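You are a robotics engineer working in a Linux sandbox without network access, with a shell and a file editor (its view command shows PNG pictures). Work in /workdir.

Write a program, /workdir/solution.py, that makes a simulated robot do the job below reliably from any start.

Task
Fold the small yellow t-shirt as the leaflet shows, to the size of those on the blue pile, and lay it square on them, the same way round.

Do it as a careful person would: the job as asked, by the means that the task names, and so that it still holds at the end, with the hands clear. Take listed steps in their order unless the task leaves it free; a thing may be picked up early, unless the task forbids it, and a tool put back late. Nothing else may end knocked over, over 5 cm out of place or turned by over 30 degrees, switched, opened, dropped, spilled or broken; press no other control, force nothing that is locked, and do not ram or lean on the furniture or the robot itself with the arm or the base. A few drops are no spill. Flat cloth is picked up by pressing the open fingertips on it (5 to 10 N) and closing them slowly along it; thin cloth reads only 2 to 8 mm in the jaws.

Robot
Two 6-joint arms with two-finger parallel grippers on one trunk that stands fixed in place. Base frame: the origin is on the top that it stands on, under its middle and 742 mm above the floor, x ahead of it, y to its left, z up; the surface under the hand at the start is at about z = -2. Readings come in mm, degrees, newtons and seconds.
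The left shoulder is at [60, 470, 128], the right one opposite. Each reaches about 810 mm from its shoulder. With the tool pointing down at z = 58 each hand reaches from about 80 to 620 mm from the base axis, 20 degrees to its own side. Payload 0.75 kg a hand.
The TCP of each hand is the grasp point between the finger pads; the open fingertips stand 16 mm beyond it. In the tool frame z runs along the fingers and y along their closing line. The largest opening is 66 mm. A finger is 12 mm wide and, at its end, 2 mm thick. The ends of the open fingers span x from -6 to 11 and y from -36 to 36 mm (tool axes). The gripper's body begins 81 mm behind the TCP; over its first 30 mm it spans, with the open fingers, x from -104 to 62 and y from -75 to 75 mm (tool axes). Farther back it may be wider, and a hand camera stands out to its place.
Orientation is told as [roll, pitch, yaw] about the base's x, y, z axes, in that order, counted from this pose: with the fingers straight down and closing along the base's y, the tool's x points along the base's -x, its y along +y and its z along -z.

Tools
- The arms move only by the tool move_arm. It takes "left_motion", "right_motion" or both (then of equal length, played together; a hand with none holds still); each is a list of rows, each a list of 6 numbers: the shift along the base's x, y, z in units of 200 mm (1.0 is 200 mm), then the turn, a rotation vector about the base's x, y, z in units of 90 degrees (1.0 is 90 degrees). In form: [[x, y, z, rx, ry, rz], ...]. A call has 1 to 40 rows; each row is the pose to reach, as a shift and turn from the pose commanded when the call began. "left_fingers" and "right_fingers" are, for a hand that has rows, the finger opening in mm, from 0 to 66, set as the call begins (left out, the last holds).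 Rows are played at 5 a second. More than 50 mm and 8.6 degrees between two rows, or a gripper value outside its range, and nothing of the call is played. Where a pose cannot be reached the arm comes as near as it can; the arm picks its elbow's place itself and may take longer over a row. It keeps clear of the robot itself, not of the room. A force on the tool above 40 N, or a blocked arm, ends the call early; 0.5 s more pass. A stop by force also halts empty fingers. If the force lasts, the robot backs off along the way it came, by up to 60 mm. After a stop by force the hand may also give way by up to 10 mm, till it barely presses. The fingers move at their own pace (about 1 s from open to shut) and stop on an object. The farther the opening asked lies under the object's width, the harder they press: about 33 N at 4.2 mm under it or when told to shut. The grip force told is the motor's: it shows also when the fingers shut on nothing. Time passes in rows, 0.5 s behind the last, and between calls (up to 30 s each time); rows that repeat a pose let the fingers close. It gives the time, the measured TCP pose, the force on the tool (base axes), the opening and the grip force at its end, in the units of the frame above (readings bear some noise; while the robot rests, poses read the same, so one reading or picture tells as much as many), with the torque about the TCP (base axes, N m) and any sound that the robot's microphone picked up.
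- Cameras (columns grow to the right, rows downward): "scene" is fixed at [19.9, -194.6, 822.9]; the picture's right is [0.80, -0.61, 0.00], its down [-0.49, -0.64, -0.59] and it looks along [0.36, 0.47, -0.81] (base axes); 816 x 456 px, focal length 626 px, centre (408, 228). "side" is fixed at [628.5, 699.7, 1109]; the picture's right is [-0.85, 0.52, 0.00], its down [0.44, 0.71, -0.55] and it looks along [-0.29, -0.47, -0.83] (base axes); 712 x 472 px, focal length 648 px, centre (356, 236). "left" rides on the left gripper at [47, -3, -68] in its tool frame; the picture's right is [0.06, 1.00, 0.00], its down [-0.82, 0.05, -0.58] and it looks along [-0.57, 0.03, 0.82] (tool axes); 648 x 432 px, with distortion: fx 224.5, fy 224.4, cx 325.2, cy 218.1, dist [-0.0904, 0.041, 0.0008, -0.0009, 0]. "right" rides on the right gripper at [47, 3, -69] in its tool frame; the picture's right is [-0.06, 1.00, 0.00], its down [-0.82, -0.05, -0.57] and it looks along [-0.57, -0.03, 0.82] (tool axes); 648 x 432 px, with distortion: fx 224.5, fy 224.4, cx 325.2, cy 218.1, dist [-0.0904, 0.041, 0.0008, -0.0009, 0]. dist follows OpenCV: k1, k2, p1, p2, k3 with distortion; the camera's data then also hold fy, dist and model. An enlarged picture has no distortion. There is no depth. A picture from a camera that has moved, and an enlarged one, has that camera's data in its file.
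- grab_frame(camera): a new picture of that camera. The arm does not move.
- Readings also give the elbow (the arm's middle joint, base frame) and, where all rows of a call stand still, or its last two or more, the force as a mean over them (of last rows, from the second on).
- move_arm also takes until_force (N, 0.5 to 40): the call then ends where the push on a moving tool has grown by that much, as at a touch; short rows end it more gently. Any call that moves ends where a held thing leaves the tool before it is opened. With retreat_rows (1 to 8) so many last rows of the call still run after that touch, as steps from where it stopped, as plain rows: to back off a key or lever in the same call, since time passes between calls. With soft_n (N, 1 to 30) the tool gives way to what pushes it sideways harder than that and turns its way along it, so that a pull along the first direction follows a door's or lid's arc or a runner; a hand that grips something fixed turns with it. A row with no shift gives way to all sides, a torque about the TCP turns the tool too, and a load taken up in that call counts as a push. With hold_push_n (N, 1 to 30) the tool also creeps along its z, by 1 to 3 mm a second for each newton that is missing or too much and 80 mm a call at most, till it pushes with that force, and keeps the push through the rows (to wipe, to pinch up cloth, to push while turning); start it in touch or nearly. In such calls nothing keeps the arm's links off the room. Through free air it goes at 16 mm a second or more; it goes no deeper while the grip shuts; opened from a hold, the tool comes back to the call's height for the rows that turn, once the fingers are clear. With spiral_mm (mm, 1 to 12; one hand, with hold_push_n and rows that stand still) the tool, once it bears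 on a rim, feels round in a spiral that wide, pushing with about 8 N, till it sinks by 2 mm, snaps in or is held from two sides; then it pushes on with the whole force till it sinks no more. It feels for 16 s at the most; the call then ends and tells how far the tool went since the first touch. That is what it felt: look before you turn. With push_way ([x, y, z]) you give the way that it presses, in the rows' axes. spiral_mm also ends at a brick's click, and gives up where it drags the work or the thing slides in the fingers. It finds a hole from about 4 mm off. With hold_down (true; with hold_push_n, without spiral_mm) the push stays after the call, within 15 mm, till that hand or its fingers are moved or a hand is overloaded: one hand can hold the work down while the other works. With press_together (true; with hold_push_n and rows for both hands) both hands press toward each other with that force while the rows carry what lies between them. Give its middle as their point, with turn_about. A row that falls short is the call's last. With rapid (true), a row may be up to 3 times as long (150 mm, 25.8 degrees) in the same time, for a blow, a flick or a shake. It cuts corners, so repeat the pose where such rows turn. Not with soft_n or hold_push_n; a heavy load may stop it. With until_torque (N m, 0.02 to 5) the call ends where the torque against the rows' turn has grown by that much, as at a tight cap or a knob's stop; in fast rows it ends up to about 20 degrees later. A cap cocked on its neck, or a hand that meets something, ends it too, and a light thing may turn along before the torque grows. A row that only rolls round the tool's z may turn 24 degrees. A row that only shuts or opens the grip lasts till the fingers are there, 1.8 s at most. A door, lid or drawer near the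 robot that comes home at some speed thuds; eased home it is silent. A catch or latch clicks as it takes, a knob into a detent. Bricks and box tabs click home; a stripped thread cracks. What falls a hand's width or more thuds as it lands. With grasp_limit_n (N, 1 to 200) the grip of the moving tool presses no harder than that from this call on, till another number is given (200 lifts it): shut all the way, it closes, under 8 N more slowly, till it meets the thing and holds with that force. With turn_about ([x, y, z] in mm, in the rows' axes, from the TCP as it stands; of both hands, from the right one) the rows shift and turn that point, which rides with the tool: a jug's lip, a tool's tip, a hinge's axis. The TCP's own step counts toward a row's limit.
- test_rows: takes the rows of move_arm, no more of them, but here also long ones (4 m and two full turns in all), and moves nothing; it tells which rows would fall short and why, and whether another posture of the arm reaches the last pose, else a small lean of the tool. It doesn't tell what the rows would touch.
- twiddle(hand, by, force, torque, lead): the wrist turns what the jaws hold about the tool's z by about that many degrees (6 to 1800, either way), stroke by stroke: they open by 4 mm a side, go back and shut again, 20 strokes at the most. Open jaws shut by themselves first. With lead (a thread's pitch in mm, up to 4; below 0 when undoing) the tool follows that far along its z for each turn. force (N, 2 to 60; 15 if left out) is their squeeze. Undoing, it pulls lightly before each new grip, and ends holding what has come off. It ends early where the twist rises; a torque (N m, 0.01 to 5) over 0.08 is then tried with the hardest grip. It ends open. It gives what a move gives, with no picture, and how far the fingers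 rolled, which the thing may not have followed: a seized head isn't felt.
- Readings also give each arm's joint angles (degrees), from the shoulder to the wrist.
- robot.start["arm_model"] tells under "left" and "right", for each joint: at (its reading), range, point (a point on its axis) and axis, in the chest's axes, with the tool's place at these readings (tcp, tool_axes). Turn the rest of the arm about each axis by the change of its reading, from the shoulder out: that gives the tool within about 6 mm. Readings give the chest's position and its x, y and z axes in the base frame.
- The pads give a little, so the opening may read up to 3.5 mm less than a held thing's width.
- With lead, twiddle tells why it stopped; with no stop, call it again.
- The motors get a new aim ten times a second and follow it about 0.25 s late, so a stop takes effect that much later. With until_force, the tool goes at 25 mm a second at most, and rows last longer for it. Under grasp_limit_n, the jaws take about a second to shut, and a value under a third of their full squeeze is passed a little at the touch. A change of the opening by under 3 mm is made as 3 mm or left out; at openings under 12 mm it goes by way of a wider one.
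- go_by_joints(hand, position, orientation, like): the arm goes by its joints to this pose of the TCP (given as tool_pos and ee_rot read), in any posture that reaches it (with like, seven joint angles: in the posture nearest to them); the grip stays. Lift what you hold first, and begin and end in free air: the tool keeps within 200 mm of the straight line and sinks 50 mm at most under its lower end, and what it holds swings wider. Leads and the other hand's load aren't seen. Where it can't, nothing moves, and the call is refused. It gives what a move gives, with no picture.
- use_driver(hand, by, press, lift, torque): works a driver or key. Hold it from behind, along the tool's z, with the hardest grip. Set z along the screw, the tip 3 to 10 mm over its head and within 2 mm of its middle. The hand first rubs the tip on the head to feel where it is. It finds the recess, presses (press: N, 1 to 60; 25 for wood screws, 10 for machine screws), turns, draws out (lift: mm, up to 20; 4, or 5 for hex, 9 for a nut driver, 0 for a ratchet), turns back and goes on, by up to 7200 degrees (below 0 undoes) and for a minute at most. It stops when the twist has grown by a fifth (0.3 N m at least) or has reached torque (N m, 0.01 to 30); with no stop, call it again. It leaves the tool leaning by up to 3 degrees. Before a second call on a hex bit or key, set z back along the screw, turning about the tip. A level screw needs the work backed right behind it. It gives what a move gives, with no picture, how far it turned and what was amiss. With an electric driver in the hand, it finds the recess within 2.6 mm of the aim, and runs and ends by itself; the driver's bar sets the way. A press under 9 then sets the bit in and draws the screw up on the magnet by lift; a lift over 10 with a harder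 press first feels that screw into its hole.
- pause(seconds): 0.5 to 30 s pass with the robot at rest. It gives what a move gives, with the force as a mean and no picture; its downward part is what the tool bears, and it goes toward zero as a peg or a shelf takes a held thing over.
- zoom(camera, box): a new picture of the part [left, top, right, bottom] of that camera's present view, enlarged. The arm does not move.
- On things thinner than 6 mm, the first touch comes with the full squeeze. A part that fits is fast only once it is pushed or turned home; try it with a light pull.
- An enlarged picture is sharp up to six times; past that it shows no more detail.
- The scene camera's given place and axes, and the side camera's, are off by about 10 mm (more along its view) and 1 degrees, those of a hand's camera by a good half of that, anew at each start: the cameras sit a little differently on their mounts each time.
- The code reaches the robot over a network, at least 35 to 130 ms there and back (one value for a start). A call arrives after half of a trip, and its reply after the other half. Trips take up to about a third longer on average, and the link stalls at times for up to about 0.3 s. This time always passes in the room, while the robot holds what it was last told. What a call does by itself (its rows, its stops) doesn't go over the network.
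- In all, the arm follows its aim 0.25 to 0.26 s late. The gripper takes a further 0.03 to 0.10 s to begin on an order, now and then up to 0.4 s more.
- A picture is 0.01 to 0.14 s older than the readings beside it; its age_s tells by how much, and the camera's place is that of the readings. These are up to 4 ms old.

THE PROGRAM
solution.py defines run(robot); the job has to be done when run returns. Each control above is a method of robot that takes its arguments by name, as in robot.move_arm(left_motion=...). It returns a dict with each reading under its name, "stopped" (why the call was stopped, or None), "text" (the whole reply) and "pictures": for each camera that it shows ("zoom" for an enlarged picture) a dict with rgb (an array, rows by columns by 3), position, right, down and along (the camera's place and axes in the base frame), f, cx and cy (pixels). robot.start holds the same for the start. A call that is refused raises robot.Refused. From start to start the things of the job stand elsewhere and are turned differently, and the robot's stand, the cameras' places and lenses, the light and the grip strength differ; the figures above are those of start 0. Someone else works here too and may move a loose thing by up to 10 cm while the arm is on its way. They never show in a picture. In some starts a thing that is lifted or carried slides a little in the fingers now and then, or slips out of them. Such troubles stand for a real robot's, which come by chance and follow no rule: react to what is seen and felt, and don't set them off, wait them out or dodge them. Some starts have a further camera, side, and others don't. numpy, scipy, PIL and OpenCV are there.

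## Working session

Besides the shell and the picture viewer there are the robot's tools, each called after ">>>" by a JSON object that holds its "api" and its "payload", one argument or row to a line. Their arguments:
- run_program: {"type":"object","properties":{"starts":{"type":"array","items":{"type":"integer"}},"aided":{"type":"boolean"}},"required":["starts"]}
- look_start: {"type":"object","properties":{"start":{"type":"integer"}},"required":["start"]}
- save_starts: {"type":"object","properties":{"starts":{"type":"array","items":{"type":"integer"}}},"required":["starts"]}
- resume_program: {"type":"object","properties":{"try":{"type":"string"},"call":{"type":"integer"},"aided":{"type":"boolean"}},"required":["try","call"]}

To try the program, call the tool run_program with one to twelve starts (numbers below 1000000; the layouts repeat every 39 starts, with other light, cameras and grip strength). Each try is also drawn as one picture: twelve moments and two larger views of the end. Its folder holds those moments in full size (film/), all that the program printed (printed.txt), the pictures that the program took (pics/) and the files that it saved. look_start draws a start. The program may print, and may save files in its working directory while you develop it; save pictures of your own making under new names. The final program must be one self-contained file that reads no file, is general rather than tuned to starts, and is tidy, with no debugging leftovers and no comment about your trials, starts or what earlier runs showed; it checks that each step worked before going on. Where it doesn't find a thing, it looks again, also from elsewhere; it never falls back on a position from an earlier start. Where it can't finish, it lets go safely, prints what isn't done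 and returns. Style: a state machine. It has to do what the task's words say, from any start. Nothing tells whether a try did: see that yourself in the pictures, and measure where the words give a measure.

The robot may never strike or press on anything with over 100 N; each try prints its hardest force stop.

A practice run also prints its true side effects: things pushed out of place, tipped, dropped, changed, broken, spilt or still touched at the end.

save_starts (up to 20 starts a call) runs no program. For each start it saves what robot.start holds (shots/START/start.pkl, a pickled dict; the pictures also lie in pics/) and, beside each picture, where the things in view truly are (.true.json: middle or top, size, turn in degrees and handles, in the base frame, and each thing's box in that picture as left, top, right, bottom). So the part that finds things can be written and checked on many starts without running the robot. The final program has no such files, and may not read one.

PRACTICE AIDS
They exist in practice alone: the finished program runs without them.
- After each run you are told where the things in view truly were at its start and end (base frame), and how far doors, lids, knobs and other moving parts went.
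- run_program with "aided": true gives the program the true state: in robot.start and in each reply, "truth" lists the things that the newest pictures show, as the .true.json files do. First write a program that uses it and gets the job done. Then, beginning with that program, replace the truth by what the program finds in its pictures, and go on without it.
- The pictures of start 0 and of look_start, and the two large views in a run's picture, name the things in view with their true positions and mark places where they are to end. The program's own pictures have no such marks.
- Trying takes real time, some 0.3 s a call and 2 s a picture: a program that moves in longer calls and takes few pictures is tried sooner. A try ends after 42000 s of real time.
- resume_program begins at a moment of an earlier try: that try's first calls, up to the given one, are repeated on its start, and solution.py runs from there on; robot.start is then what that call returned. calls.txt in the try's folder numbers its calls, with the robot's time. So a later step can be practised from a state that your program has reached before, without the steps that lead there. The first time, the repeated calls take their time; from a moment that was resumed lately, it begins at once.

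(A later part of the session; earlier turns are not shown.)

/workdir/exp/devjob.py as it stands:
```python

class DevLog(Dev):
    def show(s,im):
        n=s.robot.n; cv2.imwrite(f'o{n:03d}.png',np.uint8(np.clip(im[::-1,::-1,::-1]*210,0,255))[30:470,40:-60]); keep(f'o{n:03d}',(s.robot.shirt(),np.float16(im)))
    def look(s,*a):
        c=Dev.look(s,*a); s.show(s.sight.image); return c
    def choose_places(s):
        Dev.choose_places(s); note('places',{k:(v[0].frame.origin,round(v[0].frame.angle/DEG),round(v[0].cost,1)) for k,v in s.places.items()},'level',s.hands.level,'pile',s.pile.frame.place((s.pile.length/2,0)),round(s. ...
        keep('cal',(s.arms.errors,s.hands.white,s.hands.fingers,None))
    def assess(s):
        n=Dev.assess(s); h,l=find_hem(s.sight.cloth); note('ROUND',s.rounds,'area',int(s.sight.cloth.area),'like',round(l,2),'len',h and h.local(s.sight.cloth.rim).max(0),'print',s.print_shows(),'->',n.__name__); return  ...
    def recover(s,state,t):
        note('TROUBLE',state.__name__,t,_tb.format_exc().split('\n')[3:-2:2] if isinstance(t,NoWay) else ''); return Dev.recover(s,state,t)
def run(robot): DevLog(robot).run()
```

```bash
cd /workdir && ls && wc -l src/*.py exp/*.py fake.py && cat mk.sh && cat src/80_job.py
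```

```text
dev.py
ed.py
exp
fake.py
geo.py
mk.sh
mont.py
pick.py
pics
rowm.py
runs
shots
solution.py
src
start0
tr.py
v
    61 src/10_head.py
    88 src/20_kin.py
   123 src/30_view.py
   135 src/40_calib.py
   150 src/45_plan.py
    84 src/50_arms.py
   122 src/60_cloth.py
    75 src/65_room.py
   149 src/70_hands.py
    82 src/75_places.py
   574 src/80_job.py
    54 exp/ba.py
    22 exp/ba2.py
    23 exp/ba3.py
    64 exp/base.py
    18 exp/c1.py
   113 exp/common.py
    14 exp/devjob.py
     0 exp/devjob0.py
    36 exp/devtail.py
    11 exp/e1.py
    48 exp/e2.py
    45 exp/e3.py
    98 exp/e4.py
    10 exp/e5.py
    16 exp/e6.py
    78 exp/e7.py
     9 exp/fing.py
    28 exp/fit.py
    16 exp/k1.py
    31 exp/lag.py
    41 exp/r1.py
    12 exp/sph.py
    14 exp/st1.py
     7 exp/t1.py
    17 exp/t2.py
     8 exp/t3.py
    13 exp/t4.py
    11 exp/t5.py
    20 exp/t6.py
     8 exp/t7.py
    67 fake.py
  2595 total
#!/bin/sh
cat src/[0-9]*.py exp/$1.py exp/devjob.py exp/devtail.py > solution.py

# ---------------------------------------------------------------- the job

# The left hand's poses for the first look (the right's are mirrored): place, yaw, lean and its bearing.
FIRST_LOOKS = [((230, 250, 380), 0, 0, 0), ((290, 230, 330), 70, 10, 0), ((185, 235, 330), -60, 3, 0),
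               ((220, 170, 280), -110, 10, 0), ((200, 200, 300), 0, 18, 90), ((170, 190, 280), 110, 10, 0),
               ((200, 190, 200), 30, 20, 0), ((230, 190, 300), 0, -12, 0)]
MOST_ROUNDS = 12

Sight = namedtuple("Sight", "cloth image views")
Grasp = namedtuple("Grasp", "point ridge")

# Laying the shirt down with two hands: the fingers' opening for the pinch, the widest gap between the
# hands, how far the shirt hangs down, how much of it is trailed out flat, and the fingers' lean at the end.
Lay = namedtuple("Lay", "opening gap hang trail lean")
SPREAD, TURNING, FLAT = Lay(36, 470, 310, 245, 0.0), Lay(32, 285, 410, 300, 0.4), Lay(32, 296, 410, 410, 0.4)

# A fold: the fingers' opening, their yaw from the way over and their lean, the arc's rise as a share of
# its radius, the length that the round crease takes up, and the height at which the fingers let go.
Fold = namedtuple("Fold", "opening ridge lean rise allowance height")
SIDE_FOLD = Fold(30, np.pi / 2, 0.4, 0.9, 6, 14)
SLEEVE_FOLD = Fold(30, 0.0, 0.3, 0.85, 0, 18)
HEM_FOLD = Fold(32, np.pi / 2, 0.4, 0.75, 14, 28)


def first_possible(attempt, options):
    """What the attempt gives for the first of the options that the arms can do."""
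    for option in options:
        try:
            return attempt(option)
        except NoWay:
            continue
    raise NoWay("the arms can do it in none of the ways")


def abreast(middle, across, gap, z, ridges, strict, lean=(0.0, 0.0)):
    """Stops for two hands that hold an edge between them; across is the bearing from right to left."""
    return {hand: Stop(at_height(middle + SIDE[hand] * gap / 2 * heading(across), z),
                       ridges[hand] + across, strict, False, lean) for hand in HANDS}


def by_hand(stops):
    return {hand: [pair[hand] for pair in stops] for hand in stops[0]}


def leftward(v):
    """The bearing of the line from the right hand to the left, counted so that it passes through +y."""
    return np.pi / 2 + wrap(bearing(v) - np.pi / 2)


class Job:
    """The state machine. Each state is a method that does one step, checks it and names the next state."""

    def __init__(self, robot):
        self.robot, self.hands = robot, Hands(robot)
        self.planner, self.arms = self.hands.planner, self.hands.arms
        self.leaflet = self.leaflet_home = self.pile = self.sight = self.hem = None
        self.pile_top, self.far_edge, self.rounds = 0.0, 600.0, 0
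        self.room, self.places = None, {}
        self.last_held, self.tail, self.swap, self.folded = [], None, False, []
        self.undone = "the shirt is not spread out"

    def run(self):
        state = self.look_around
        while state:
            try:
                state = state()
            except (Trouble, self.robot.Refused) as trouble:
                state = self.recover(state, trouble)

    # ------------------------------------------------------------ getting to know the table

    def look_from(self, looks, take):
        views = []
        for point, yaw, lean, toward in looks:
            ways = {}
            for hand in HANDS:
                place = np.multiply(point, [1, SIDE[hand], 1])
                outward = azimuth(hand, place)
                axes = tool_axes(outward + SIDE[hand] * yaw * DEG, lean * DEG, outward + SIDE[hand] * toward * DEG)
                ways[hand] = [inverse(hand, place, axes)]
            self.hands.go(ways, OPEN, step=80)
            views += [take(hand) for hand in HANDS]
        return views

    def look_around(self):
        """Calibrates the hands' cameras, and finds the leaflet, the pile and the table."""
        hands = self.hands
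        views = self.look_from(FIRST_LOOKS, self.arms.view)
        for hand in HANDS:
            own = [view for view in views if view.hand == hand]
            hands.fingers[hand], hands.white[hand] = finger_mask(own), table_white(own)
            for view in own:
                view.clear, view.white = ~grown(hands.fingers[hand], 3), hands.white[hand]
        errors, points = calibrate(views, hands.fingers)
        if len(points) < 50:
            raise Trouble("the pictures do not agree")
        self.arms.errors = errors
        for view in views:
            view.correct(errors[view.hand])
        self.pile = find_pile(views, 30.0)
        self.pile_top = self.pile and height_of(self.pile, points)
        if self.pile_top is None:
            raise Trouble("the pile is not found")
        self.set_leaflet(find_leaflet(points, 0.0))
        self.look_at_pile()
        self.feel_table(is_yellow(mosaic(views, ROOM, 10.0)))
        self.set_leaflet(find_leaflet(points, self.planner.table))
        if self.leaflet is None:
            self.far_edge = find_far_edge(views, self.planner.table)
        return self.make_room

    def set_leaflet(self, frame):
        """Without a leaflet ahead, the hands keep out of the unseen room behind the robot."""
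        self.leaflet = frame
        self.planner.things["leaflet"] = (leaflet_box(frame, self.planner.table) if frame else
                                          Box(np.array([-300, 0, 120]), np.eye(3), (200, 400, 150)))

    def look_at_pile(self):
        for _ in range(3):
            view = self.view_of_pile()
            pile = find_pile([view], self.pile_top) or find_pile(self.look_from(FIRST_LOOKS[:4], self.hands.view),
                                                                 self.pile_top)
            if pile is None:
                continue
            moved, self.pile = norm(pile.frame.origin - self.pile.frame.origin), pile
            self.planner.things["pile"] = pile_box(pile, self.planner.table, self.pile_top + 5)
            if moved < 25 and pile.dent < 15:
                return
        raise Trouble("the pile is not found")

    def view_of_pile(self):
        middle = at_height(self.pile.frame.place((self.pile.length / 2, 0)), self.pile_top)
        nearer = "left" if middle[1] > 0 else "right"

        def view(option):
            hand, distance, quarters = option
            posture = looking(hand, middle, distance, self.pile.frame.angle + quarters * np.pi / 2)
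            if self.planner.clearance(hand, body(hand, posture, OPEN)) < 15:
                raise NoWay("no room for the camera")
            self.hands.travel({hand: [posture], OTHER[hand]: [parked(OTHER[hand])]}, OPEN)
            return self.hands.view(hand)

        return first_possible(view, itertools.product((nearer, OTHER[nearer]), (400, 360, 320), (1, -1, 0, 2)))

    def feel_table(self, shirt):
        """Each hand touches the bare table at a free spot."""
        room = Places(self.planner, 370)
        free = np.minimum.reduce([room.tall, room.low + 30, ROOM.cell * ndimage.distance_transform_edt(~shirt) + 30])
        ways = {}
        for hand in HANDS:
            score = np.minimum(free, 90) - 0.1 * norm(ROOM.xy - [260, SIDE[hand] * 190])
            spot = ROOM.xy.reshape(-1, 2)[np.argmax(score - 100 * (SIDE[hand] * ROOM.xy[..., 1] < 110))]
            ways[hand] = [Stop(at_height(spot, 8.0), azimuth(hand, spot), 1.0, True)]
        self.hands.press({hand: path[0] for hand, path in self.hands.plan_anew(ways, 30)[0].items()}, 30)
        self.hands.level = {hand: self.hands.tips(hand)[2] for hand in HANDS}
        self.planner.table = np.mean(list(self.hands.level.values()))
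        self.hands.nudge(dict.fromkeys(HANDS, 80 * UP))

    def choose_places(self):
        self.room = Places(self.planner, self.far_edge)
        self.places = {"rope": self.room.for_rope(), "spread": self.room.for_spread(),
                       "turning": self.room.for_turning(), "flat": self.room.for_flat(self.pile.frame.along[0] < 0)}

    def make_room(self):
        """Sets the leaflet back for the time being if the shirt could not lie flat before it."""
        self.choose_places()
        if self.leaflet:
            now, back = self.leaflet, Frame((520, self.leaflet.origin[1]), 0.0)
            self.set_leaflet(back)
            gain = self.places["flat"][0].cost - Places(self.planner, self.far_edge).for_flat(False)[0].cost
            self.set_leaflet(now)
            if gain > 0.8:
                self.leaflet_home = self.leaflet_home or now
                self.slide_leaflet(back)
                self.choose_places()
        return self.assess

    def look_at_leaflet(self):
        """The pictures tell its sideways place poorly, so there the hands' feel counts unless it is far off."""
        views = []
        for looks in ([FIRST_LOOKS[4], FIRST_LOOKS[6], FIRST_LOOKS[7]], FIRST_LOOKS[:3]):
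            views += self.look_from(looks, self.hands.view)
            frame = find_leaflet(points_in_space(views), self.planner.table)
            if frame:
                sideways = frame.local(self.leaflet.origin)[1]
                return self.set_leaflet(Frame(frame.place((0, sideways * (abs(sideways) < 55))), frame.angle))
        raise Trouble("the leaflet is not found")

    def slide_leaflet(self, goal):
        """Takes the leaflet by its two side edges and slides it there, or as far as it goes lightly."""
        frames = [Frame(x[:2], x[2]) for x in np.linspace([*self.leaflet.origin, self.leaflet.angle],
                                                          [*goal.origin, goal.angle], 5)]

        def way(hand, dip, skew, roll):
            finger = turn([0, 0, SIDE[hand] * skew]) @ [0, -SIDE[hand] * np.cos(dip), -np.sin(dip)]
            side = roll * unit(np.cross([1, 0, 0], finger))
            tool = np.column_stack([side, np.cross(finger, side), finger])
            path = []
            for frame, back in [(frames[0], 95), *((frame, 0) for frame in frames), (frames[-1], 70)]:
                card = spin(2, frame.angle) @ spin(1, CARD_LEAN)
                point = card @ ([0, SIDE[hand] * (CARD_HALF_WIDTH - 32), 105] - back * finger)
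                path.append(inverse(hand, at_height(frame.origin, self.planner.table) + point, card @ tool))
            path = np.array(path)
            gap = self.planner.clearance(hand, body(hand, path[:1], 50)).min()
            return (min(joint_room(path).min(), 0.2) - 0.3 * skew - 0.02 * max(0, 10 - gap)
                    - 0.1 * abs(np.diff(path, axis=0)).max()), path

        paths = {hand: max((way(hand, dip * DEG, skew * DEG, roll) for dip in (22, 32) for skew in (0, 8, 16, 24)
                            for roll in (1, -1)), key=lambda found: found[0])[1] for hand in HANDS}
        paths = {hand: np.clip(path, JOINT_LOW, JOINT_HIGH) for hand, path in paths.items()}
        self.hands.travel({hand: [shifted(hand, path[0], [-90, 0, 70]), path[0]] for hand, path in paths.items()}, 56)
        try:
            self.hands.go({hand: path[1:2] for hand, path in paths.items()}, step=20)
            self.hands.nudge(dict.fromkeys(HANDS, 0), 0, grasp_limit_n=14)
            held = self.leaflet.local(self.hands.middle())
            self.hands.go({hand: path[2:-1] for hand, path in paths.items()}, step=20, until_force=13)
            angle = bearing(self.hands.tips("left") - self.hands.tips("right")) - np.pi / 2
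            self.set_leaflet(Frame(Frame(self.hands.middle(), angle).place(-held), angle))
        finally:
            self.hands.nudge(dict.fromkeys(HANDS, 0), 50, grasp_limit_n=200)
            self.hands.go({hand: [shifted(hand, self.arms.joints(hand), extra - 75 * self.arms.aim(hand)[1][:, 2])
                                  for extra in ([0, 0, 0], [-100, 0, 80])] for hand in HANDS})
        self.hands.travel({hand: [parked(hand)] for hand in HANDS}, OPEN)
        self.look_at_leaflet()

    # ------------------------------------------------------------ spreading the shirt out

    def look(self, height=4.0):
        """The shirt from above, looked for farther afield if it is not in the middle."""
        views, aside = [], -40 * np.sign(self.pile.frame.origin[1])
        for x, y in ((245, 155), (330, 400), (180, 170)):
            self.hands.travel({hand: [looking(hand, np.array([x, aside + SIDE[hand] * y, 0]), 450,
                                              -SIDE[hand] * np.pi / 2)] for hand in HANDS}, OPEN)
            views += [self.hands.view(hand) for hand in HANDS]
            mask, seen = self.shirt_in(views, self.planner.table + height)
            if mask.sum() > 4000 and ((grown(mask, 3) & ~seen).sum() < 50 or len(views) == 6):
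                self.sight = Sight(Outline(MAP, mask), mosaic(views, MAP, self.planner.table + height), views)
                return self.sight.cloth
        raise Trouble("the shirt is not found")

    def shirt_in(self, views, z):
        """The cells of the map that are yellow in all the views that show them well, and those shown."""
        mask, seen = True, False
        for view in views:
            image, clear = view.colours(MAP, z)
            clear &= unit(view.position - at_height(MAP.xy, z))[..., 2] > 0.62
            mask, seen = mask & (is_yellow(image) | ~clear), seen | clear
        if self.leaflet:
            u, v = np.moveaxis(self.leaflet.local(MAP.xy), -1, 0)
            mask &= (u < 70) | (abs(v) > 1.3 * CARD_HALF_WIDTH)
        return ndimage.binary_fill_holes(largest_part(grown(grown(mask & seen, -1), 1))), seen

    def print_shows(self):
        inner = grown(self.sight.cloth.mask, -4)
        foreign = ~is_yellow(self.sight.image) & (self.sight.image[..., 2] > 0.22)
        return grown(inner & foreign, -1).sum() > 25

    def assess(self):
        """Looks at how the shirt lies and chooses the step that opens it further."""
        self.rounds += 1
        if self.rounds > MOST_ROUNDS:
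            return self.finish
        self.undone, self.folded = "the shirt is not spread out", []
< truncated lines 328-378 >
...side)) - SHOULDER[hand][:2]) - 645)
        top = at_height(place.frame.place((0, (too_far - 190) * side)), 520)
        end = at_height(place.frame.place((0, (too_far + 215) * side)), 50)
        self.last_held, self.tail, self.swap = [], top[:2], False
        return [Stop(point, ridge, 0.02) for point in [*between(start, top, 7), *between(top, end, 9)]]

    def string_out(self):
        """Hangs the shirt from one corner and lays it down lengthwise, so that its far end comes out."""
        middle, tail = self.sight.cloth.points.mean(0), self.tail
        corners = sorted(self.corners(), key=lambda corner: corner[1] + (
            -norm(corner[0].point - middle) if tail is None else norm(corner[0].point - tail)))
        first = "left" if self.pile.frame.origin[1] < 0 else "right"

        def plan(option):
            (grasp, _), hand, place = option
            down = self.on_cloth(hand, grasp, 0.5)
            above = down.point + 70 * UP
            stops = [down, Stop(above, grasp.ridge, 0.5), *self.rope_stops(hand, above, grasp.ridge, place)]
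            return self.hands.plan_anew({hand: stops}, 36)[0]

        paths = first_possible(plan, itertools.product(corners, (first, OTHER[first]), self.places["rope"][:3]))
        self.hands.go(self.pinch(paths, 36), step=70)
        self.hands.let_go(paths)
        return self.assess

    def lay_stops(self, place, ridges, gap, lay):
        """Lowers the hanging shirt so that it trails behind the hands and ends flat at the place."""
        flat = max(24, lay.hang - lay.trail + 20)
        track = [(lay.trail + 12, lay.hang + 25), *np.linspace((lay.trail, lay.hang - 20), (38, flat), 9), (8, 9)]
        return [abreast(place.frame.place((u, 0)), leftward(place.left * place.frame.across), gap,
                        self.planner.table + z, ridges, 0.1 if z > 150 else 1.0, lay.lean * place.frame.along * (z < 150))
                for u, z in track]

    def plan_lift(self, grasps, place, gap, lay, lean=(0.0, 0.0)):
        """Plans the whole of picking up two corners, drawing them apart and laying the shirt at the place."""
        line = grasps["left"].point - grasps["right"].point
        start = np.r_[grasps["right"].point + line / 2, leftward(line), min(gap, norm(line)), 70]
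        end = np.r_[place.frame.place((lay.trail + 12, 0)), leftward(place.left * place.frame.across), gap, lay.hang + 25]
        ridges = {hand: grasps[hand].ridge - start[2] for hand in HANDS}
        shares = np.linspace(0, 1, 7)[:, None] ** [1.6, 1.6, 1.3, 1, 0.8]
        stops = [{hand: self.on_cloth(hand, grasps[hand], 1.0, lean) for hand in HANDS}]
        stops += [abreast(x[:2], *x[2:], ridges, 0.1) for x in start + shares * (end - start)]
        stops += self.lay_stops(place, ridges, lay.gap, lay)
        paths = self.hands.plan_anew(by_hand(stops), lay.opening)[0]
        return {hand: path[:9] for hand, path in paths.items()}, ridges, place

    def lay_down(self, place, ridges, gap, lay):
        stops = self.lay_stops(place, ridges, gap, lay)
        self.hands.go(self.hands.plan_on(by_hand(stops)), step=60)
        self.hands.settle({hand: stop.point for hand, stop in stops[-1].items()})
        self.last_held = [self.hands.tips(hand)[:2] for hand in HANDS]
        self.tail, self.swap = place.frame.place((lay.trail + 100, 0)), lay is TURNING
        self.hands.let_go(HANDS)
        return self.assess

    def spread(self):
        """Hangs the shirt between two far corners and lays it down broadside."""
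        def plan(option):
            grasps, place = option
            return self.plan_lift(grasps, place, min(norm(grasps["left"].point - grasps["right"].point) - 15, 420), SPREAD)

        try:
            paths, ridges, place = first_possible(plan, itertools.product(self.far_pairs()[:4], self.places["spread"][:4]))
        except NoWay:
            return self.string_out
        paths = self.pinch(paths, SPREAD.opening)
        self.hands.go({hand: [*path[:-1], 0.85 * path[-2] + 0.15 * path[-1]] for hand, path in paths.items()}, step=70)
        self.hands.draw_apart({hand: path[-1] for hand, path in paths.items()})
        return self.lay_down(place, ridges, min(self.hands.gap() + 2, SPREAD.gap), SPREAD)

    def lay_by_hem(self):
        """Hangs the shirt from the hem's corners and lays it flat, face down.

        Where the arms would have to cross for that, it is first laid down a quarter turn round.
        """
        cloth, hem, places = self.sight.cloth, self.hem, self.places["flat"]

        def grasp(side):
            outward = unit(side * hem.across - hem.along)
            corner = cloth.farthest(outward, hem.place((0, side * HALF_HEM)), 45)
            return Grasp(corner - self.HEM_INSET * outward, hem.angle + side * self.HEM_SLANT)

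        def plan(option):
            lay, place, left = option
            if left * hem.across[1] < -0.45:
                raise NoWay("the arms would cross")
            grasps = {"left": grasp(left), "right": grasp(-left)}
            return *self.plan_lift(grasps, place, lay.gap - 20, lay, self.HEM_LEAN * hem.along), lay

        lefts = [np.sign(hem.across[1]), -np.sign(hem.across[1])]
        if self.print_shows():
            lefts = [-places[0].left]
        elif self.swap:
            lefts = [-np.sign(hem.local(self.last_held[0])[1])]
        options = [(FLAT, place, left) for left in lefts for place in places[:8] if place.cost < places[0].cost + 3]
        options += [(TURNING, place, left) for place in self.places["turning"] for left in (1, -1)]
        try:
            paths, ridges, place, lay = first_possible(plan, options)
        except NoWay:
            return self.string_out
        paths = self.pinch(paths, lay.opening)
        gap = min(self.hands.gap() + 12, lay.gap)
        self.hands.go({hand: path[:-1] for hand, path in paths.items()}, step=70)
        return self.lay_down(place, ridges, gap, lay)

    # ------------------------------------------------------------ folding

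    def arc(self, hand, start, crease, fold, ridge, drag=(0.0, 0.0)):
        """Stops that take a pinched edge over the crease, after drawing the whole shirt along by the drag."""
        u, v = crease.local(start)
        end, level = -u - fold.allowance, self.hands.level[hand]

        def stop(angle, shift):
            place = crease.place(((u + end) / 2 - (end - u) / 2 * np.cos(angle), v)) + shift
            return Stop(at_height(place, level + fold.height * angle / np.pi - fold.rise * u * np.sin(angle)),
                        ridge, 1.0, False, fold.lean * np.cos(angle) * crease.along)

        angles = between(0, np.pi, 5 if u > -100 else 9)
        return [stop(angles[0], 0.0), *(stop(angle, drag) for angle in angles)]

    def plan_fold(self, points, crease, fold, drag=(0.0, 0.0)):
        """Joint paths for the easiest way to share out these points among the hands."""
        plans, ridge = [], crease.angle + fold.ridge
        for hands in itertools.permutations(HANDS, len(points)):
            ways = {hand: [self.on_cloth(hand, Grasp(point, ridge), 1.0, fold.lean * crease.along),
                           *self.arc(hand, point, crease, fold, ridge, drag)] for hand, point in zip(hands, points)}
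            try:
                plans.append(self.hands.plan_anew(ways, fold.opening))
            except NoWay:
                continue
        if not plans:
            raise NoWay("the hands cannot make the fold where the shirt lies")
        return min(plans, key=lambda plan: plan[1])[0]

    def fold_over(self, paths, crease, fold, drag=(0.0, 0.0)):
        hands = self.hands
        self.pinch(paths, fold.opening)
        ways = {hand: self.arc(hand, hands.tips(hand), crease, fold, hands.ridge(hand), drag) for hand in paths}
        hands.go(hands.plan_on(ways), step=35)
        hands.settle({hand: way[-1].point for hand, way in ways.items()})
        hands.let_go(paths, 22)

    def side_crease(self, side):
        return Frame(self.hem.place((0, side * self.pile.width / 2)), self.hem.angle - side * np.pi / 2)

    def fold_side(self):
        """Folds one side in by its two ends: first the pile's side, drawn so near that both hands reach the other."""
        self.undone = "the sides are not folded in"
        cloth, hem, drag = self.sight.cloth, self.hem, np.zeros(2)
        side = -self.folded[0] if self.folded else np.sign(hem.local(self.pile.frame.origin)[1])
        if not self.folded:
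            far_hand = "left" if self.pile.frame.origin[1] > 0 else "right"
            reach = norm(hem.place([(30, -side * 147), (350, -side * 147)]) - SHOULDER[far_hand][:2]).min()
            edge = hem.place(along_polyline([(0, side * 115), (370, side * 115), (400, side * 70)], 15))
            for length in np.arange(15, min(reach - self.EASY_REACH, 120), 5):
                if ROOM.sample(self.room.tall, edge + length * side * hem.across).min() < self.DRAG_CLEAR:
                    break
                drag = length * side * hem.across
        shoulder = cloth.rim[abs(hem.local(cloth.rim) - [360, side * 147]).dot([0.1, 1]).argmin()]
        points = [cloth.inside(hem.place((28, side * HALF_HEM)), 8), shoulder - self.SHOULDER_INSET * hem.along]
        self.fold_over(self.plan_fold(points, self.side_crease(side), SIDE_FOLD, drag), self.side_crease(side), SIDE_FOLD, drag)
        self.hem = Frame(hem.origin + drag, hem.angle)
        self.folded.append(side)
        return self.check_side

    def check_side(self):
        """Finds the first crease anew, since the shirt is measured from it."""
        cloth, first, half = self.look(7), self.folded[0], self.pile.width / 2
        rim = np.r_[along_polyline([(20, first * half), (210, first * half)], 8), along_polyline([(0, -70), (0, 70)], 16)]
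        self.hem, depths = cloth.fit(self.hem, rim)
        if np.median(abs(depths)) > 6:
            raise Trouble("the side did not fold straight")
        return self.fold_sleeve

    def fold_sleeve(self):
        """Turns the sleeve, which has trailed out over the crease, in on the shirt's back."""
        cloth, hem, side = self.sight.cloth, self.hem, self.folded[-1]
        tip = cloth.farthest(side * hem.across, hem.place((300, side * 120)), 75)
        u, v = hem.local(tip + 10 * cloth.inward(tip, 25)[0]) * [1, side]
        if v > self.pile.width / 2:
            end = self.pile.width - self.SLEEVE_REACH
            crease = Frame(hem.place((0, side * (v + end) / 2)), hem.angle - side * np.pi / 2)
            self.fold_over(self.plan_fold([hem.place((u, side * v))], crease, SLEEVE_FOLD), crease, SLEEVE_FOLD)
            self.look(7)
        return self.fold_hem if len(self.folded) == 2 else self.fold_side

    def fold_hem(self):
        self.undone = "the hem is not folded up"
        cloth = self.sight.cloth
        strip = self.strip = fit_block(cloth, self.hem.angle)
        crease = Frame(strip.frame.place((SHIRT_LENGTH - self.pile.length + self.SHORTER, 0)), strip.frame.angle)
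        points = [cloth.inside(strip.frame.place((0, side * 62)), 9) for side in (1, -1)]
        self.fold_over(self.plan_fold(points, crease, HEM_FOLD), crease, HEM_FOLD)
        return self.carry_to_pile

    def carry_to_pile(self):
        """Hangs the packet from its folded end and lays it on the pile the other side up."""
        self.undone = "the shirt is not on the pile"
        self.look_at_pile()
        packet = self.packet = fit_block(self.look(12), self.hem.angle)
        hands, pile, top = self.hands, self.pile.frame, self.pile_top
        left = np.sign(packet.frame.across[1])
        first, last = leftward(left * packet.frame.across), leftward(-left * pile.across)
        gap, hang = self.CARRY_GAP, packet.length - 10
        ridges = {hand: self.CARRY_RIDGE * SIDE[hand] * left for hand in HANDS}
        lean = self.CARRY_LEAN
        stops = [{hand: self.on_cloth(hand, Grasp(packet.frame.place((self.CARRY_INSET, left * SIDE[hand] * gap / 2)),
                                                  first + ridges[hand]), 1.0, lean * packet.frame.along, 4) for hand in HANDS}]
        high = top + hang + 35
        for share in (0.15, 0.45, 0.75, 1):
            stops.append(abreast(packet.frame.place((10 + 0.7 * hang * share ** 1.5, 0)), first, gap, high * share,
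                                 ridges, 0.5, lean * (1 - share) * packet.frame.along))
        for x in between([*packet.frame.place((10 + 0.7 * hang, 0)), first], [*pile.place((hang + self.OVER + 8, 0)), last], 5):
            stops.append(abreast(x[:2], x[2], gap, high, ridges, 0.5))
        for share in np.linspace(0, 1, 8):
            u, z = self.LAY_END + (hang + self.OVER - self.LAY_END) * (1 - share), top + 18 + (hang - 18) * (1 - share ** 1.25)
            stops.append(abreast(pile.place((u, 0)), last, gap, z, ridges, 1.0, lean * share * pile.along))
        paths = self.pinch(hands.plan_anew(by_hand(stops), self.CARRY_OPENING)[0], self.CARRY_OPENING)
        hands.go({hand: path[:9] for hand, path in paths.items()})
        self.snap()
        hands.go({hand: path[9:] for hand, path in paths.items()}, step=30)
        hands.settle({hand: stop.point for hand, stop in stops[-1].items()})
        self.snap()
        hands.let_go(HANDS, 34)
        return self.check_pile

    def check_pile(self):
        views = [self.view_of_pile()]
        z = self.pile_top + 14
        self.sight = Sight(Outline(MAP, self.shirt_in(views, z)[0]), mosaic(views, MAP, z), views)
        self.packet = fit_block(self.sight.cloth, self.pile.frame.angle)
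        return self.finish

    # ------------------------------------------------------------ ending

    def recover(self, state, trouble):
        """Puts down whatever is held and gets the hands clear, so that the job can go on from a new look."""
        print("%s: %s" % (state.__name__, str(trouble)[:60]))
        hands = self.hands
        try:
            holders = sorted((hand for hand in hands.holding if self.arms.opening(hand) >= 0.5),
                             key=lambda hand: SIDE[hand] * self.pile.frame.origin[1])[:1]
            hands.holding = set(holders)
            hands.let_go([hand for hand in HANDS if hand not in holders])
            for hand in holders:
                hands.travel({OTHER[hand]: [parked(OTHER[hand])]})
                hands.go(first_possible(lambda place: hands.plan_on(
                    {hand: self.rope_stops(hand, hands.tips(hand) + 30 * UP, 0.0, place)}), self.places["rope"][:4]), step=70)
                hands.let_go([hand])
        except (Trouble, self.robot.Refused):
            hands.holding = set()
            self.arms.play({hand: [shifted(hand, self.arms.joints(hand), 40 * UP)] for hand in HANDS}, 30)
        return self.assess if self.places else None

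    def finish(self):
        if self.leaflet_home:
            self.look_at_leaflet()
            self.slide_leaflet(self.leaflet_home)
        self.hands.travel({hand: [parked(hand)] for hand in HANDS}, OPEN)
```

```bash
cd /workdir && sed -n 245,302p src/80_job.py; cat src/70_hands.py src/75_places.py
```

```text
        for view in views:
            image, clear = view.colours(MAP, z)
            clear &= unit(view.position - at_height(MAP.xy, z))[..., 2] > 0.62
            mask, seen = mask & (is_yellow(image) | ~clear), seen | clear
        if self.leaflet:
            u, v = np.moveaxis(self.leaflet.local(MAP.xy), -1, 0)
            mask &= (u < 70) | (abs(v) > 1.3 * CARD_HALF_WIDTH)
        return ndimage.binary_fill_holes(largest_part(grown(grown(mask & seen, -1), 1))), seen

    def print_shows(self):
        inner = grown(self.sight.cloth.mask, -4)
        foreign = ~is_yellow(self.sight.image) & (self.sight.image[..., 2] > 0.22)
        return grown(inner & foreign, -1).sum() > 25

    def assess(self):
        """Looks at how the shirt lies and chooses the step that opens it further."""
        self.rounds += 1
        if self.rounds > MOST_ROUNDS:
            return self.finish
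        self.undone, self.folded = "the shirt is not spread out", []
        cloth = self.look()
        self.hem, likeness = find_hem(cloth)
        if likeness > 0.72 and cloth.area > 85000:
            return self.fold_side if self.lies_flat(likeness) else self.lay_by_hem
        return self.spread if self.far_pairs() else self.string_out

    def lies_flat(self, likeness):
        cloth = self.sight.cloth
        u, v = self.hem.local(cloth.rim).T
        shoulders = cloth.depth(self.hem.place(both_sides(along_polyline(HALF_BODY[1:], 15))))
        return (likeness > 0.8 and not self.print_shows() and u.max() > SHIRT_LENGTH - 30
                and shoulders.min() > -35 and min(v.max(), -v.min()) > HALF_HEM + 18)

    def on_cloth(self, hand, grasp, strict=1.0, lean=(0.0, 0.0), thickness=0.0):
        """The stop at which the hand pinches there, on whatever the cloth lies on."""
        z = self.hands.level[hand]
        for box in [self.planner.things["pile"], *(box for box in ROBOT_PARTS if box.half[2] < 20)]:
            if box_distance(box, at_height(grasp.point, box.middle[2])) < 8:
                z = box.middle[2] + box.half[2]
        return Stop(at_height(grasp.point, z + thickness), grasp.ridge, strict, True, lean)

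    def pinch(self, paths, opening):
        cloth = self.sight.cloth
        nearest = {hand: cloth.rim[norm(cloth.rim - forward(hand, path[0])[0][:2]).argmin()]
                   for hand, path in paths.items()}
        return self.hands.pinch(paths, opening, {hand: cloth.inward(point)[0] for hand, point in nearest.items()})

    def corners(self):
        """A grasp just inside each corner of the outline, with how blunt and hemmed in that corner is."""
        cloth, found = self.sight.cloth, []
        for tip, share in cloth.tips():
            inward = cloth.inward(tip)[0]
            point = tip + 14 * inward
            crowded = max(0.0, 25 - ROOM.sample(np.minimum(self.room.tall, self.room.low), point))
            found.append((Grasp(point, bearing(inward)), 150 * share + min(5 * crowded, 200)))
        return found

    def far_pairs(self):

# ---------------------------------------------------------------- what the hands can do

def shifted(hand, q, shift):
    point, axes = forward(hand, q)
    return np.clip(inverse(hand, point + shift, axes), JOINT_LOW, JOINT_HIGH)


def parked(hand):
    return inverse(hand, np.array([280, SIDE[hand] * 420, 260.0]), tool_axes(-SIDE[hand] * 0.3))


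def looking(hand, target, distance, yaw):
    """Joints with which the hand's camera has the target in the middle of its clear view."""
    for lean in sorted(np.arange(-30, 60, 3) * DEG, key=abs):
        axes = tool_axes(yaw, lean, azimuth(hand, target))
        q = inverse(hand, target - axes @ ([47, 0, -84] + distance * np.array([-0.14, 0, 0.99])), axes)
        if joint_room(q) > 0.08:
            return q
    raise NoWay("the camera cannot be brought there")


def give(hand, point):
    """How far the soft arm has to aim beyond a surface to press on it with about 8 N."""
    return norm(point[:2] - SHOULDER[hand][:2]) / 48


def between(first, last, count):
    return np.linspace(first, last, count + 1)[1:]


class Hands:
    """Travels, looks, pinches cloth, carries it and lets it go."""

    def __init__(self, robot):
        self.arms, self.planner = Arms(robot), Planner()
        self.holding, self.level, self.fingers, self.white = set(), {}, {}, {}

    def joints(self):
        return {hand: self.arms.joints(hand) for hand in HANDS}

    def tips(self, hand):
        return self.arms.pose(hand)[0]

    def ridge(self, hand):
        """The bearing of the ridge of cloth between the jaws."""
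        return bearing(self.arms.aim(hand)[1][:, 1]) - np.pi / 2

    def go(self, paths, fingers=None, **options):
        """Plays joint paths; returns whether they ended at the force asked for."""
        fault = self.arms.play(paths, fingers, **options)
        if fault and ("until_force" not in options or "left the tool" in fault or "reach" in fault):
            raise Trouble(fault)
        for hand in self.holding:
            if self.arms.opening(hand) < 0.5:
                raise Trouble("the %s hand holds nothing" % hand)
        return bool(fault)

    def nudge(self, shifts, fingers=None, **options):
        return self.go({hand: [shifted(hand, self.arms.joints(hand), shift)]
                        for hand, shift in shifts.items()}, fingers, **options)

    def travel(self, ways, fingers=None):
        """Takes empty hands through free air to the first joints of their ways, and on along these."""
        start = self.joints()
        paths = self.planner.free_way(start, {**start, **{hand: way[0] for hand, way in ways.items()}},
                                      dict.fromkeys(HANDS, OPEN))
        self.go({hand: [*paths[hand][1:], *way[1:]] for hand, way in ways.items()}, fingers, step=90)

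    def plan_on(self, ways):
        now = self.joints()
        return self.planner.plan(ways, now, {hand: now[hand] for hand in HANDS if hand not in ways})[0]

    def plan_anew(self, ways, opening):
        return self.planner.plan(ways, {}, {hand: parked(hand) for hand in HANDS if hand not in ways}, opening)

    def view(self, hand):
        view = self.arms.view(hand)
        view.clear, view.white = ~grown(self.fingers[hand], 4), self.white[hand]
        return view

    def hover(self, postures, opening):
        """Brings hands above these postures, parks an idle one, and gives what each lags by."""
        ways = {hand: [parked(hand)] * 2 for hand in HANDS if hand not in self.holding}
        ways.update({hand: [shifted(hand, q, height * UP) for height in (80, 35)] for hand, q in postures.items()})
        self.travel(ways, dict.fromkeys(postures, opening))
        return {hand: (forward(hand, q)[0] - self.tips(hand)) * [1, 1, 0] for hand, q in postures.items()}

    def press(self, postures, opening):
        """Sets the open fingertips down at these postures till they press with 5 N or a little more."""
        lag = self.hover(postures, opening)
        depth = {hand: give(hand, self.tips(hand)) for hand in postures}
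        self.go({hand: [shifted(hand, q, lag[hand] + z * UP) for z in (18, 8, 2, -0.6 * depth[hand])]
                 for hand, q in postures.items()})
        for _ in range(12):
            light = [hand for hand in postures if self.arms.force(hand)[2] < 5]
            if not light:
                return
            self.nudge({hand: -(1 + 0.3 * depth[hand]) * UP for hand in light})
        raise Trouble("the fingers feel nothing under them")

    def pinch(self, paths, opening, inward):
        """Pinches up cloth at the beginning of the paths, or farther inward; gives the rest of the paths."""
        empty = list(paths)
        for deeper in (0, 11, 24):
            self.press({hand: shifted(hand, paths[hand][0], at_height(deeper * inward[hand], 0.0))
                        for hand in empty}, opening)
            if self.arms.play({hand: [self.arms.joints(hand)] for hand in empty}, 0, hold_push_n=5):
                self.nudge(dict.fromkeys(empty, 0), 0)
            else:
                for hand in empty:
                    self.arms.pressed(hand, give(hand, self.tips(hand)))
            self.holding |= {hand for hand in empty if self.arms.opening(hand) >= 0.7}
            empty = [hand for hand in empty if hand not in self.holding]
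            if not empty:
                return {hand: path[1:] for hand, path in paths.items()}
            self.nudge(dict.fromkeys(empty, 45 * UP))
        self.nudge(dict.fromkeys(paths, 15 * UP))
        self.let_go(paths)
        raise Trouble("the pinch caught nothing")

    def settle(self, goals):
        """Makes up for what the soft arms have fallen short of these places by."""
        misses = {hand: (goal - self.tips(hand)) * [1, 1, 0.6] for hand, goal in goals.items()}
        if max(map(norm, misses.values())) > 3:
            self.nudge(misses)

    def let_go(self, hands, opening=30.0):
        self.holding -= set(hands)
        self.nudge(dict.fromkeys(hands, 0), opening)
        self.go({hand: [shifted(hand, self.arms.joints(hand), rise * UP - 6 * self.arms.aim(hand)[1][:, 2])
                        for rise in (15, 60)] for hand in hands})

    def middle(self):
        return (self.tips("left") + self.tips("right"))[:2] / 2

    def gap(self):
        return norm((self.tips("left") - self.tips("right"))[:2])

    def draw_apart(self, postures):
        """Goes toward these postures till the cloth between the hands is taut."""
        for _ in range(3):
            if not self.go({hand: [q] for hand, q in postures.items()}, step=12, until_force=5.5):
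                return
            apart = unit(self.tips("left") - self.tips("right"))
            self.nudge({hand: SIDE[hand] * 6 * apart for hand in HANDS})
            if (self.arms.force("right") - self.arms.force("left")) @ apart > 9:
                return


# ---------------------------------------------------------------- where there is room for the shirt

# A place for the shirt: the frame at the middle of the edge that the hands hold, pointing into the
# cloth, the sign of v on the left hand's side, and how awkward the place is.
Place = namedtuple("Place", "frame left cost")
ROOM = Grid((-200, -700), (700, 700), 4.0)


def both_sides(half):
    half = np.atleast_2d(half)
    return np.r_[half, half * [1, -1]]


def free_room(boxes, table):
    """For each cell of the room's map, how far it is from where the boxes stand on the table."""
    points = at_height(ROOM.xy, table + 6)
    distance = np.minimum.reduce([box_distance(box, points) for box in boxes])
    return np.maximum(distance, 0) - ROOM.cell * ndimage.distance_transform_edt(distance <= 0)


class Places:
    """Weighs all the ways in which the shirt could lie on the table."""

    def __init__(self, planner, far_edge):
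        self.origins = Grid((0, -280), (530, 290), 12.0).xy.reshape(-1, 1, 2)
        plates = [box for box in ROBOT_PARTS if box.half[2] < 20]
        tall = [box for box in ROBOT_PARTS if box.half[2] >= 20] + list(planner.things.values())
        self.tall = np.minimum(free_room(tall, planner.table), ROOM.xy[..., 0] + 80)
        self.low = np.minimum(free_room(plates, planner.table), far_edge - ROOM.xy[..., 0])

    def best(self, body, sleeves, pinches, held, angles=np.arange(0, 360, 7.5) * DEG):
        """Places from good to bad, for a shirt with these rims and places to pinch and to hold high."""
        places, body = [], np.concatenate([body, *(body[::2] * [1, share] for share in (0.15, 0.45, 0.72))])
        for angle in angles:
            turned = Frame((0, 0), angle)

            def short(field, points, margin):
                cells = np.clip((self.origins + turned.place(points) - ROOM.low) / ROOM.cell + 0.5,
                                0, np.subtract(ROOM.shape, 1)).astype(int)
                return np.maximum(0, margin - field[cells[..., 0], cells[..., 1]].min(1))

            def stretch(left, points, near, far):
                reach = np.concatenate([
                    norm(self.origins + turned.place(np.multiply(points, [1, left * SIDE[hand]]))
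                         - SHOULDER[hand][:2]) for hand in HANDS], 1)
                return np.maximum(0, near - reach.min(1)) + np.maximum(0, reach.max(1) - far) / 2

            cost = ((short(self.tall, both_sides(body), 18) / 16) ** 2
                    + (short(self.tall, both_sides(sleeves), 10) / 30) ** 2
                    + (short(self.low, both_sides(body), 0) / 60) ** 2
                    + (short(self.tall, both_sides(pinches), 36) / 12) ** 2
                    + (short(self.low, both_sides(pinches), 35) / 20) ** 2)
            for left in (1, -1):
                if left * turned.across[1] < -0.01:
                    continue
                total = (cost + 0.5 * turned.across[0] ** 2 + (stretch(left, pinches, 195, 630) / 40) ** 2
                         + (stretch(left, held, 220, 620) / 35) ** 2 + (self.origins[:, 0, 1] / 700) ** 2)
                k = total.argmin()
                places.append(Place(Frame(self.origins[k, 0], angle), left, total[k]))
        return sorted(places, key=lambda place: place.cost)

    def for_rope(self):
        rim = along_polyline([(-100, 0), (-100, 215), (0, 250), (100, 215), (100, 0)], 25)
        return self.best(rim, rim[:1], [(-40, 205), (40, 205)], [(0, 0)])

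    def for_spread(self):
        body = along_polyline([(-15, 0), (-15, 200), (255, 200), (255, 0)], 25)
        return self.best(body, [(0, 255), (60, 225)], [(0, 235), (230, 148)], [(220, 235)])

    def for_turning(self):
        body = along_polyline([(0, 0), (0, HALF_HEM), (310, HALF_HEM), (310, 0)], 25)
        return self.best(body, [(230, 200), (300, 200)], [(8, 145)], [(300, 145)], np.array([90, 270]) * DEG)

    def for_flat(self, collar_far):
        """Both hands have to reach each side: the farther hand takes the end next to the robot."""
        body = along_polyline([(0, 0), *HALF_BODY[:2], (395, 90), (395, 0)], 25)
        soft = [*along_polyline(SLEEVE, 25), HALF_BODY[2], (SHIRT_LENGTH, 0)]
        across = (30, -147) if collar_far else (350, -147)
        return self.best(body, soft, [(8, 145), (8, 60), (345, 147), (345, 35), across], [(SHIRT_LENGTH, 145)],
                         (np.arange(-30, 31, 5) + (0 if collar_far else 180)) * DEG)
```

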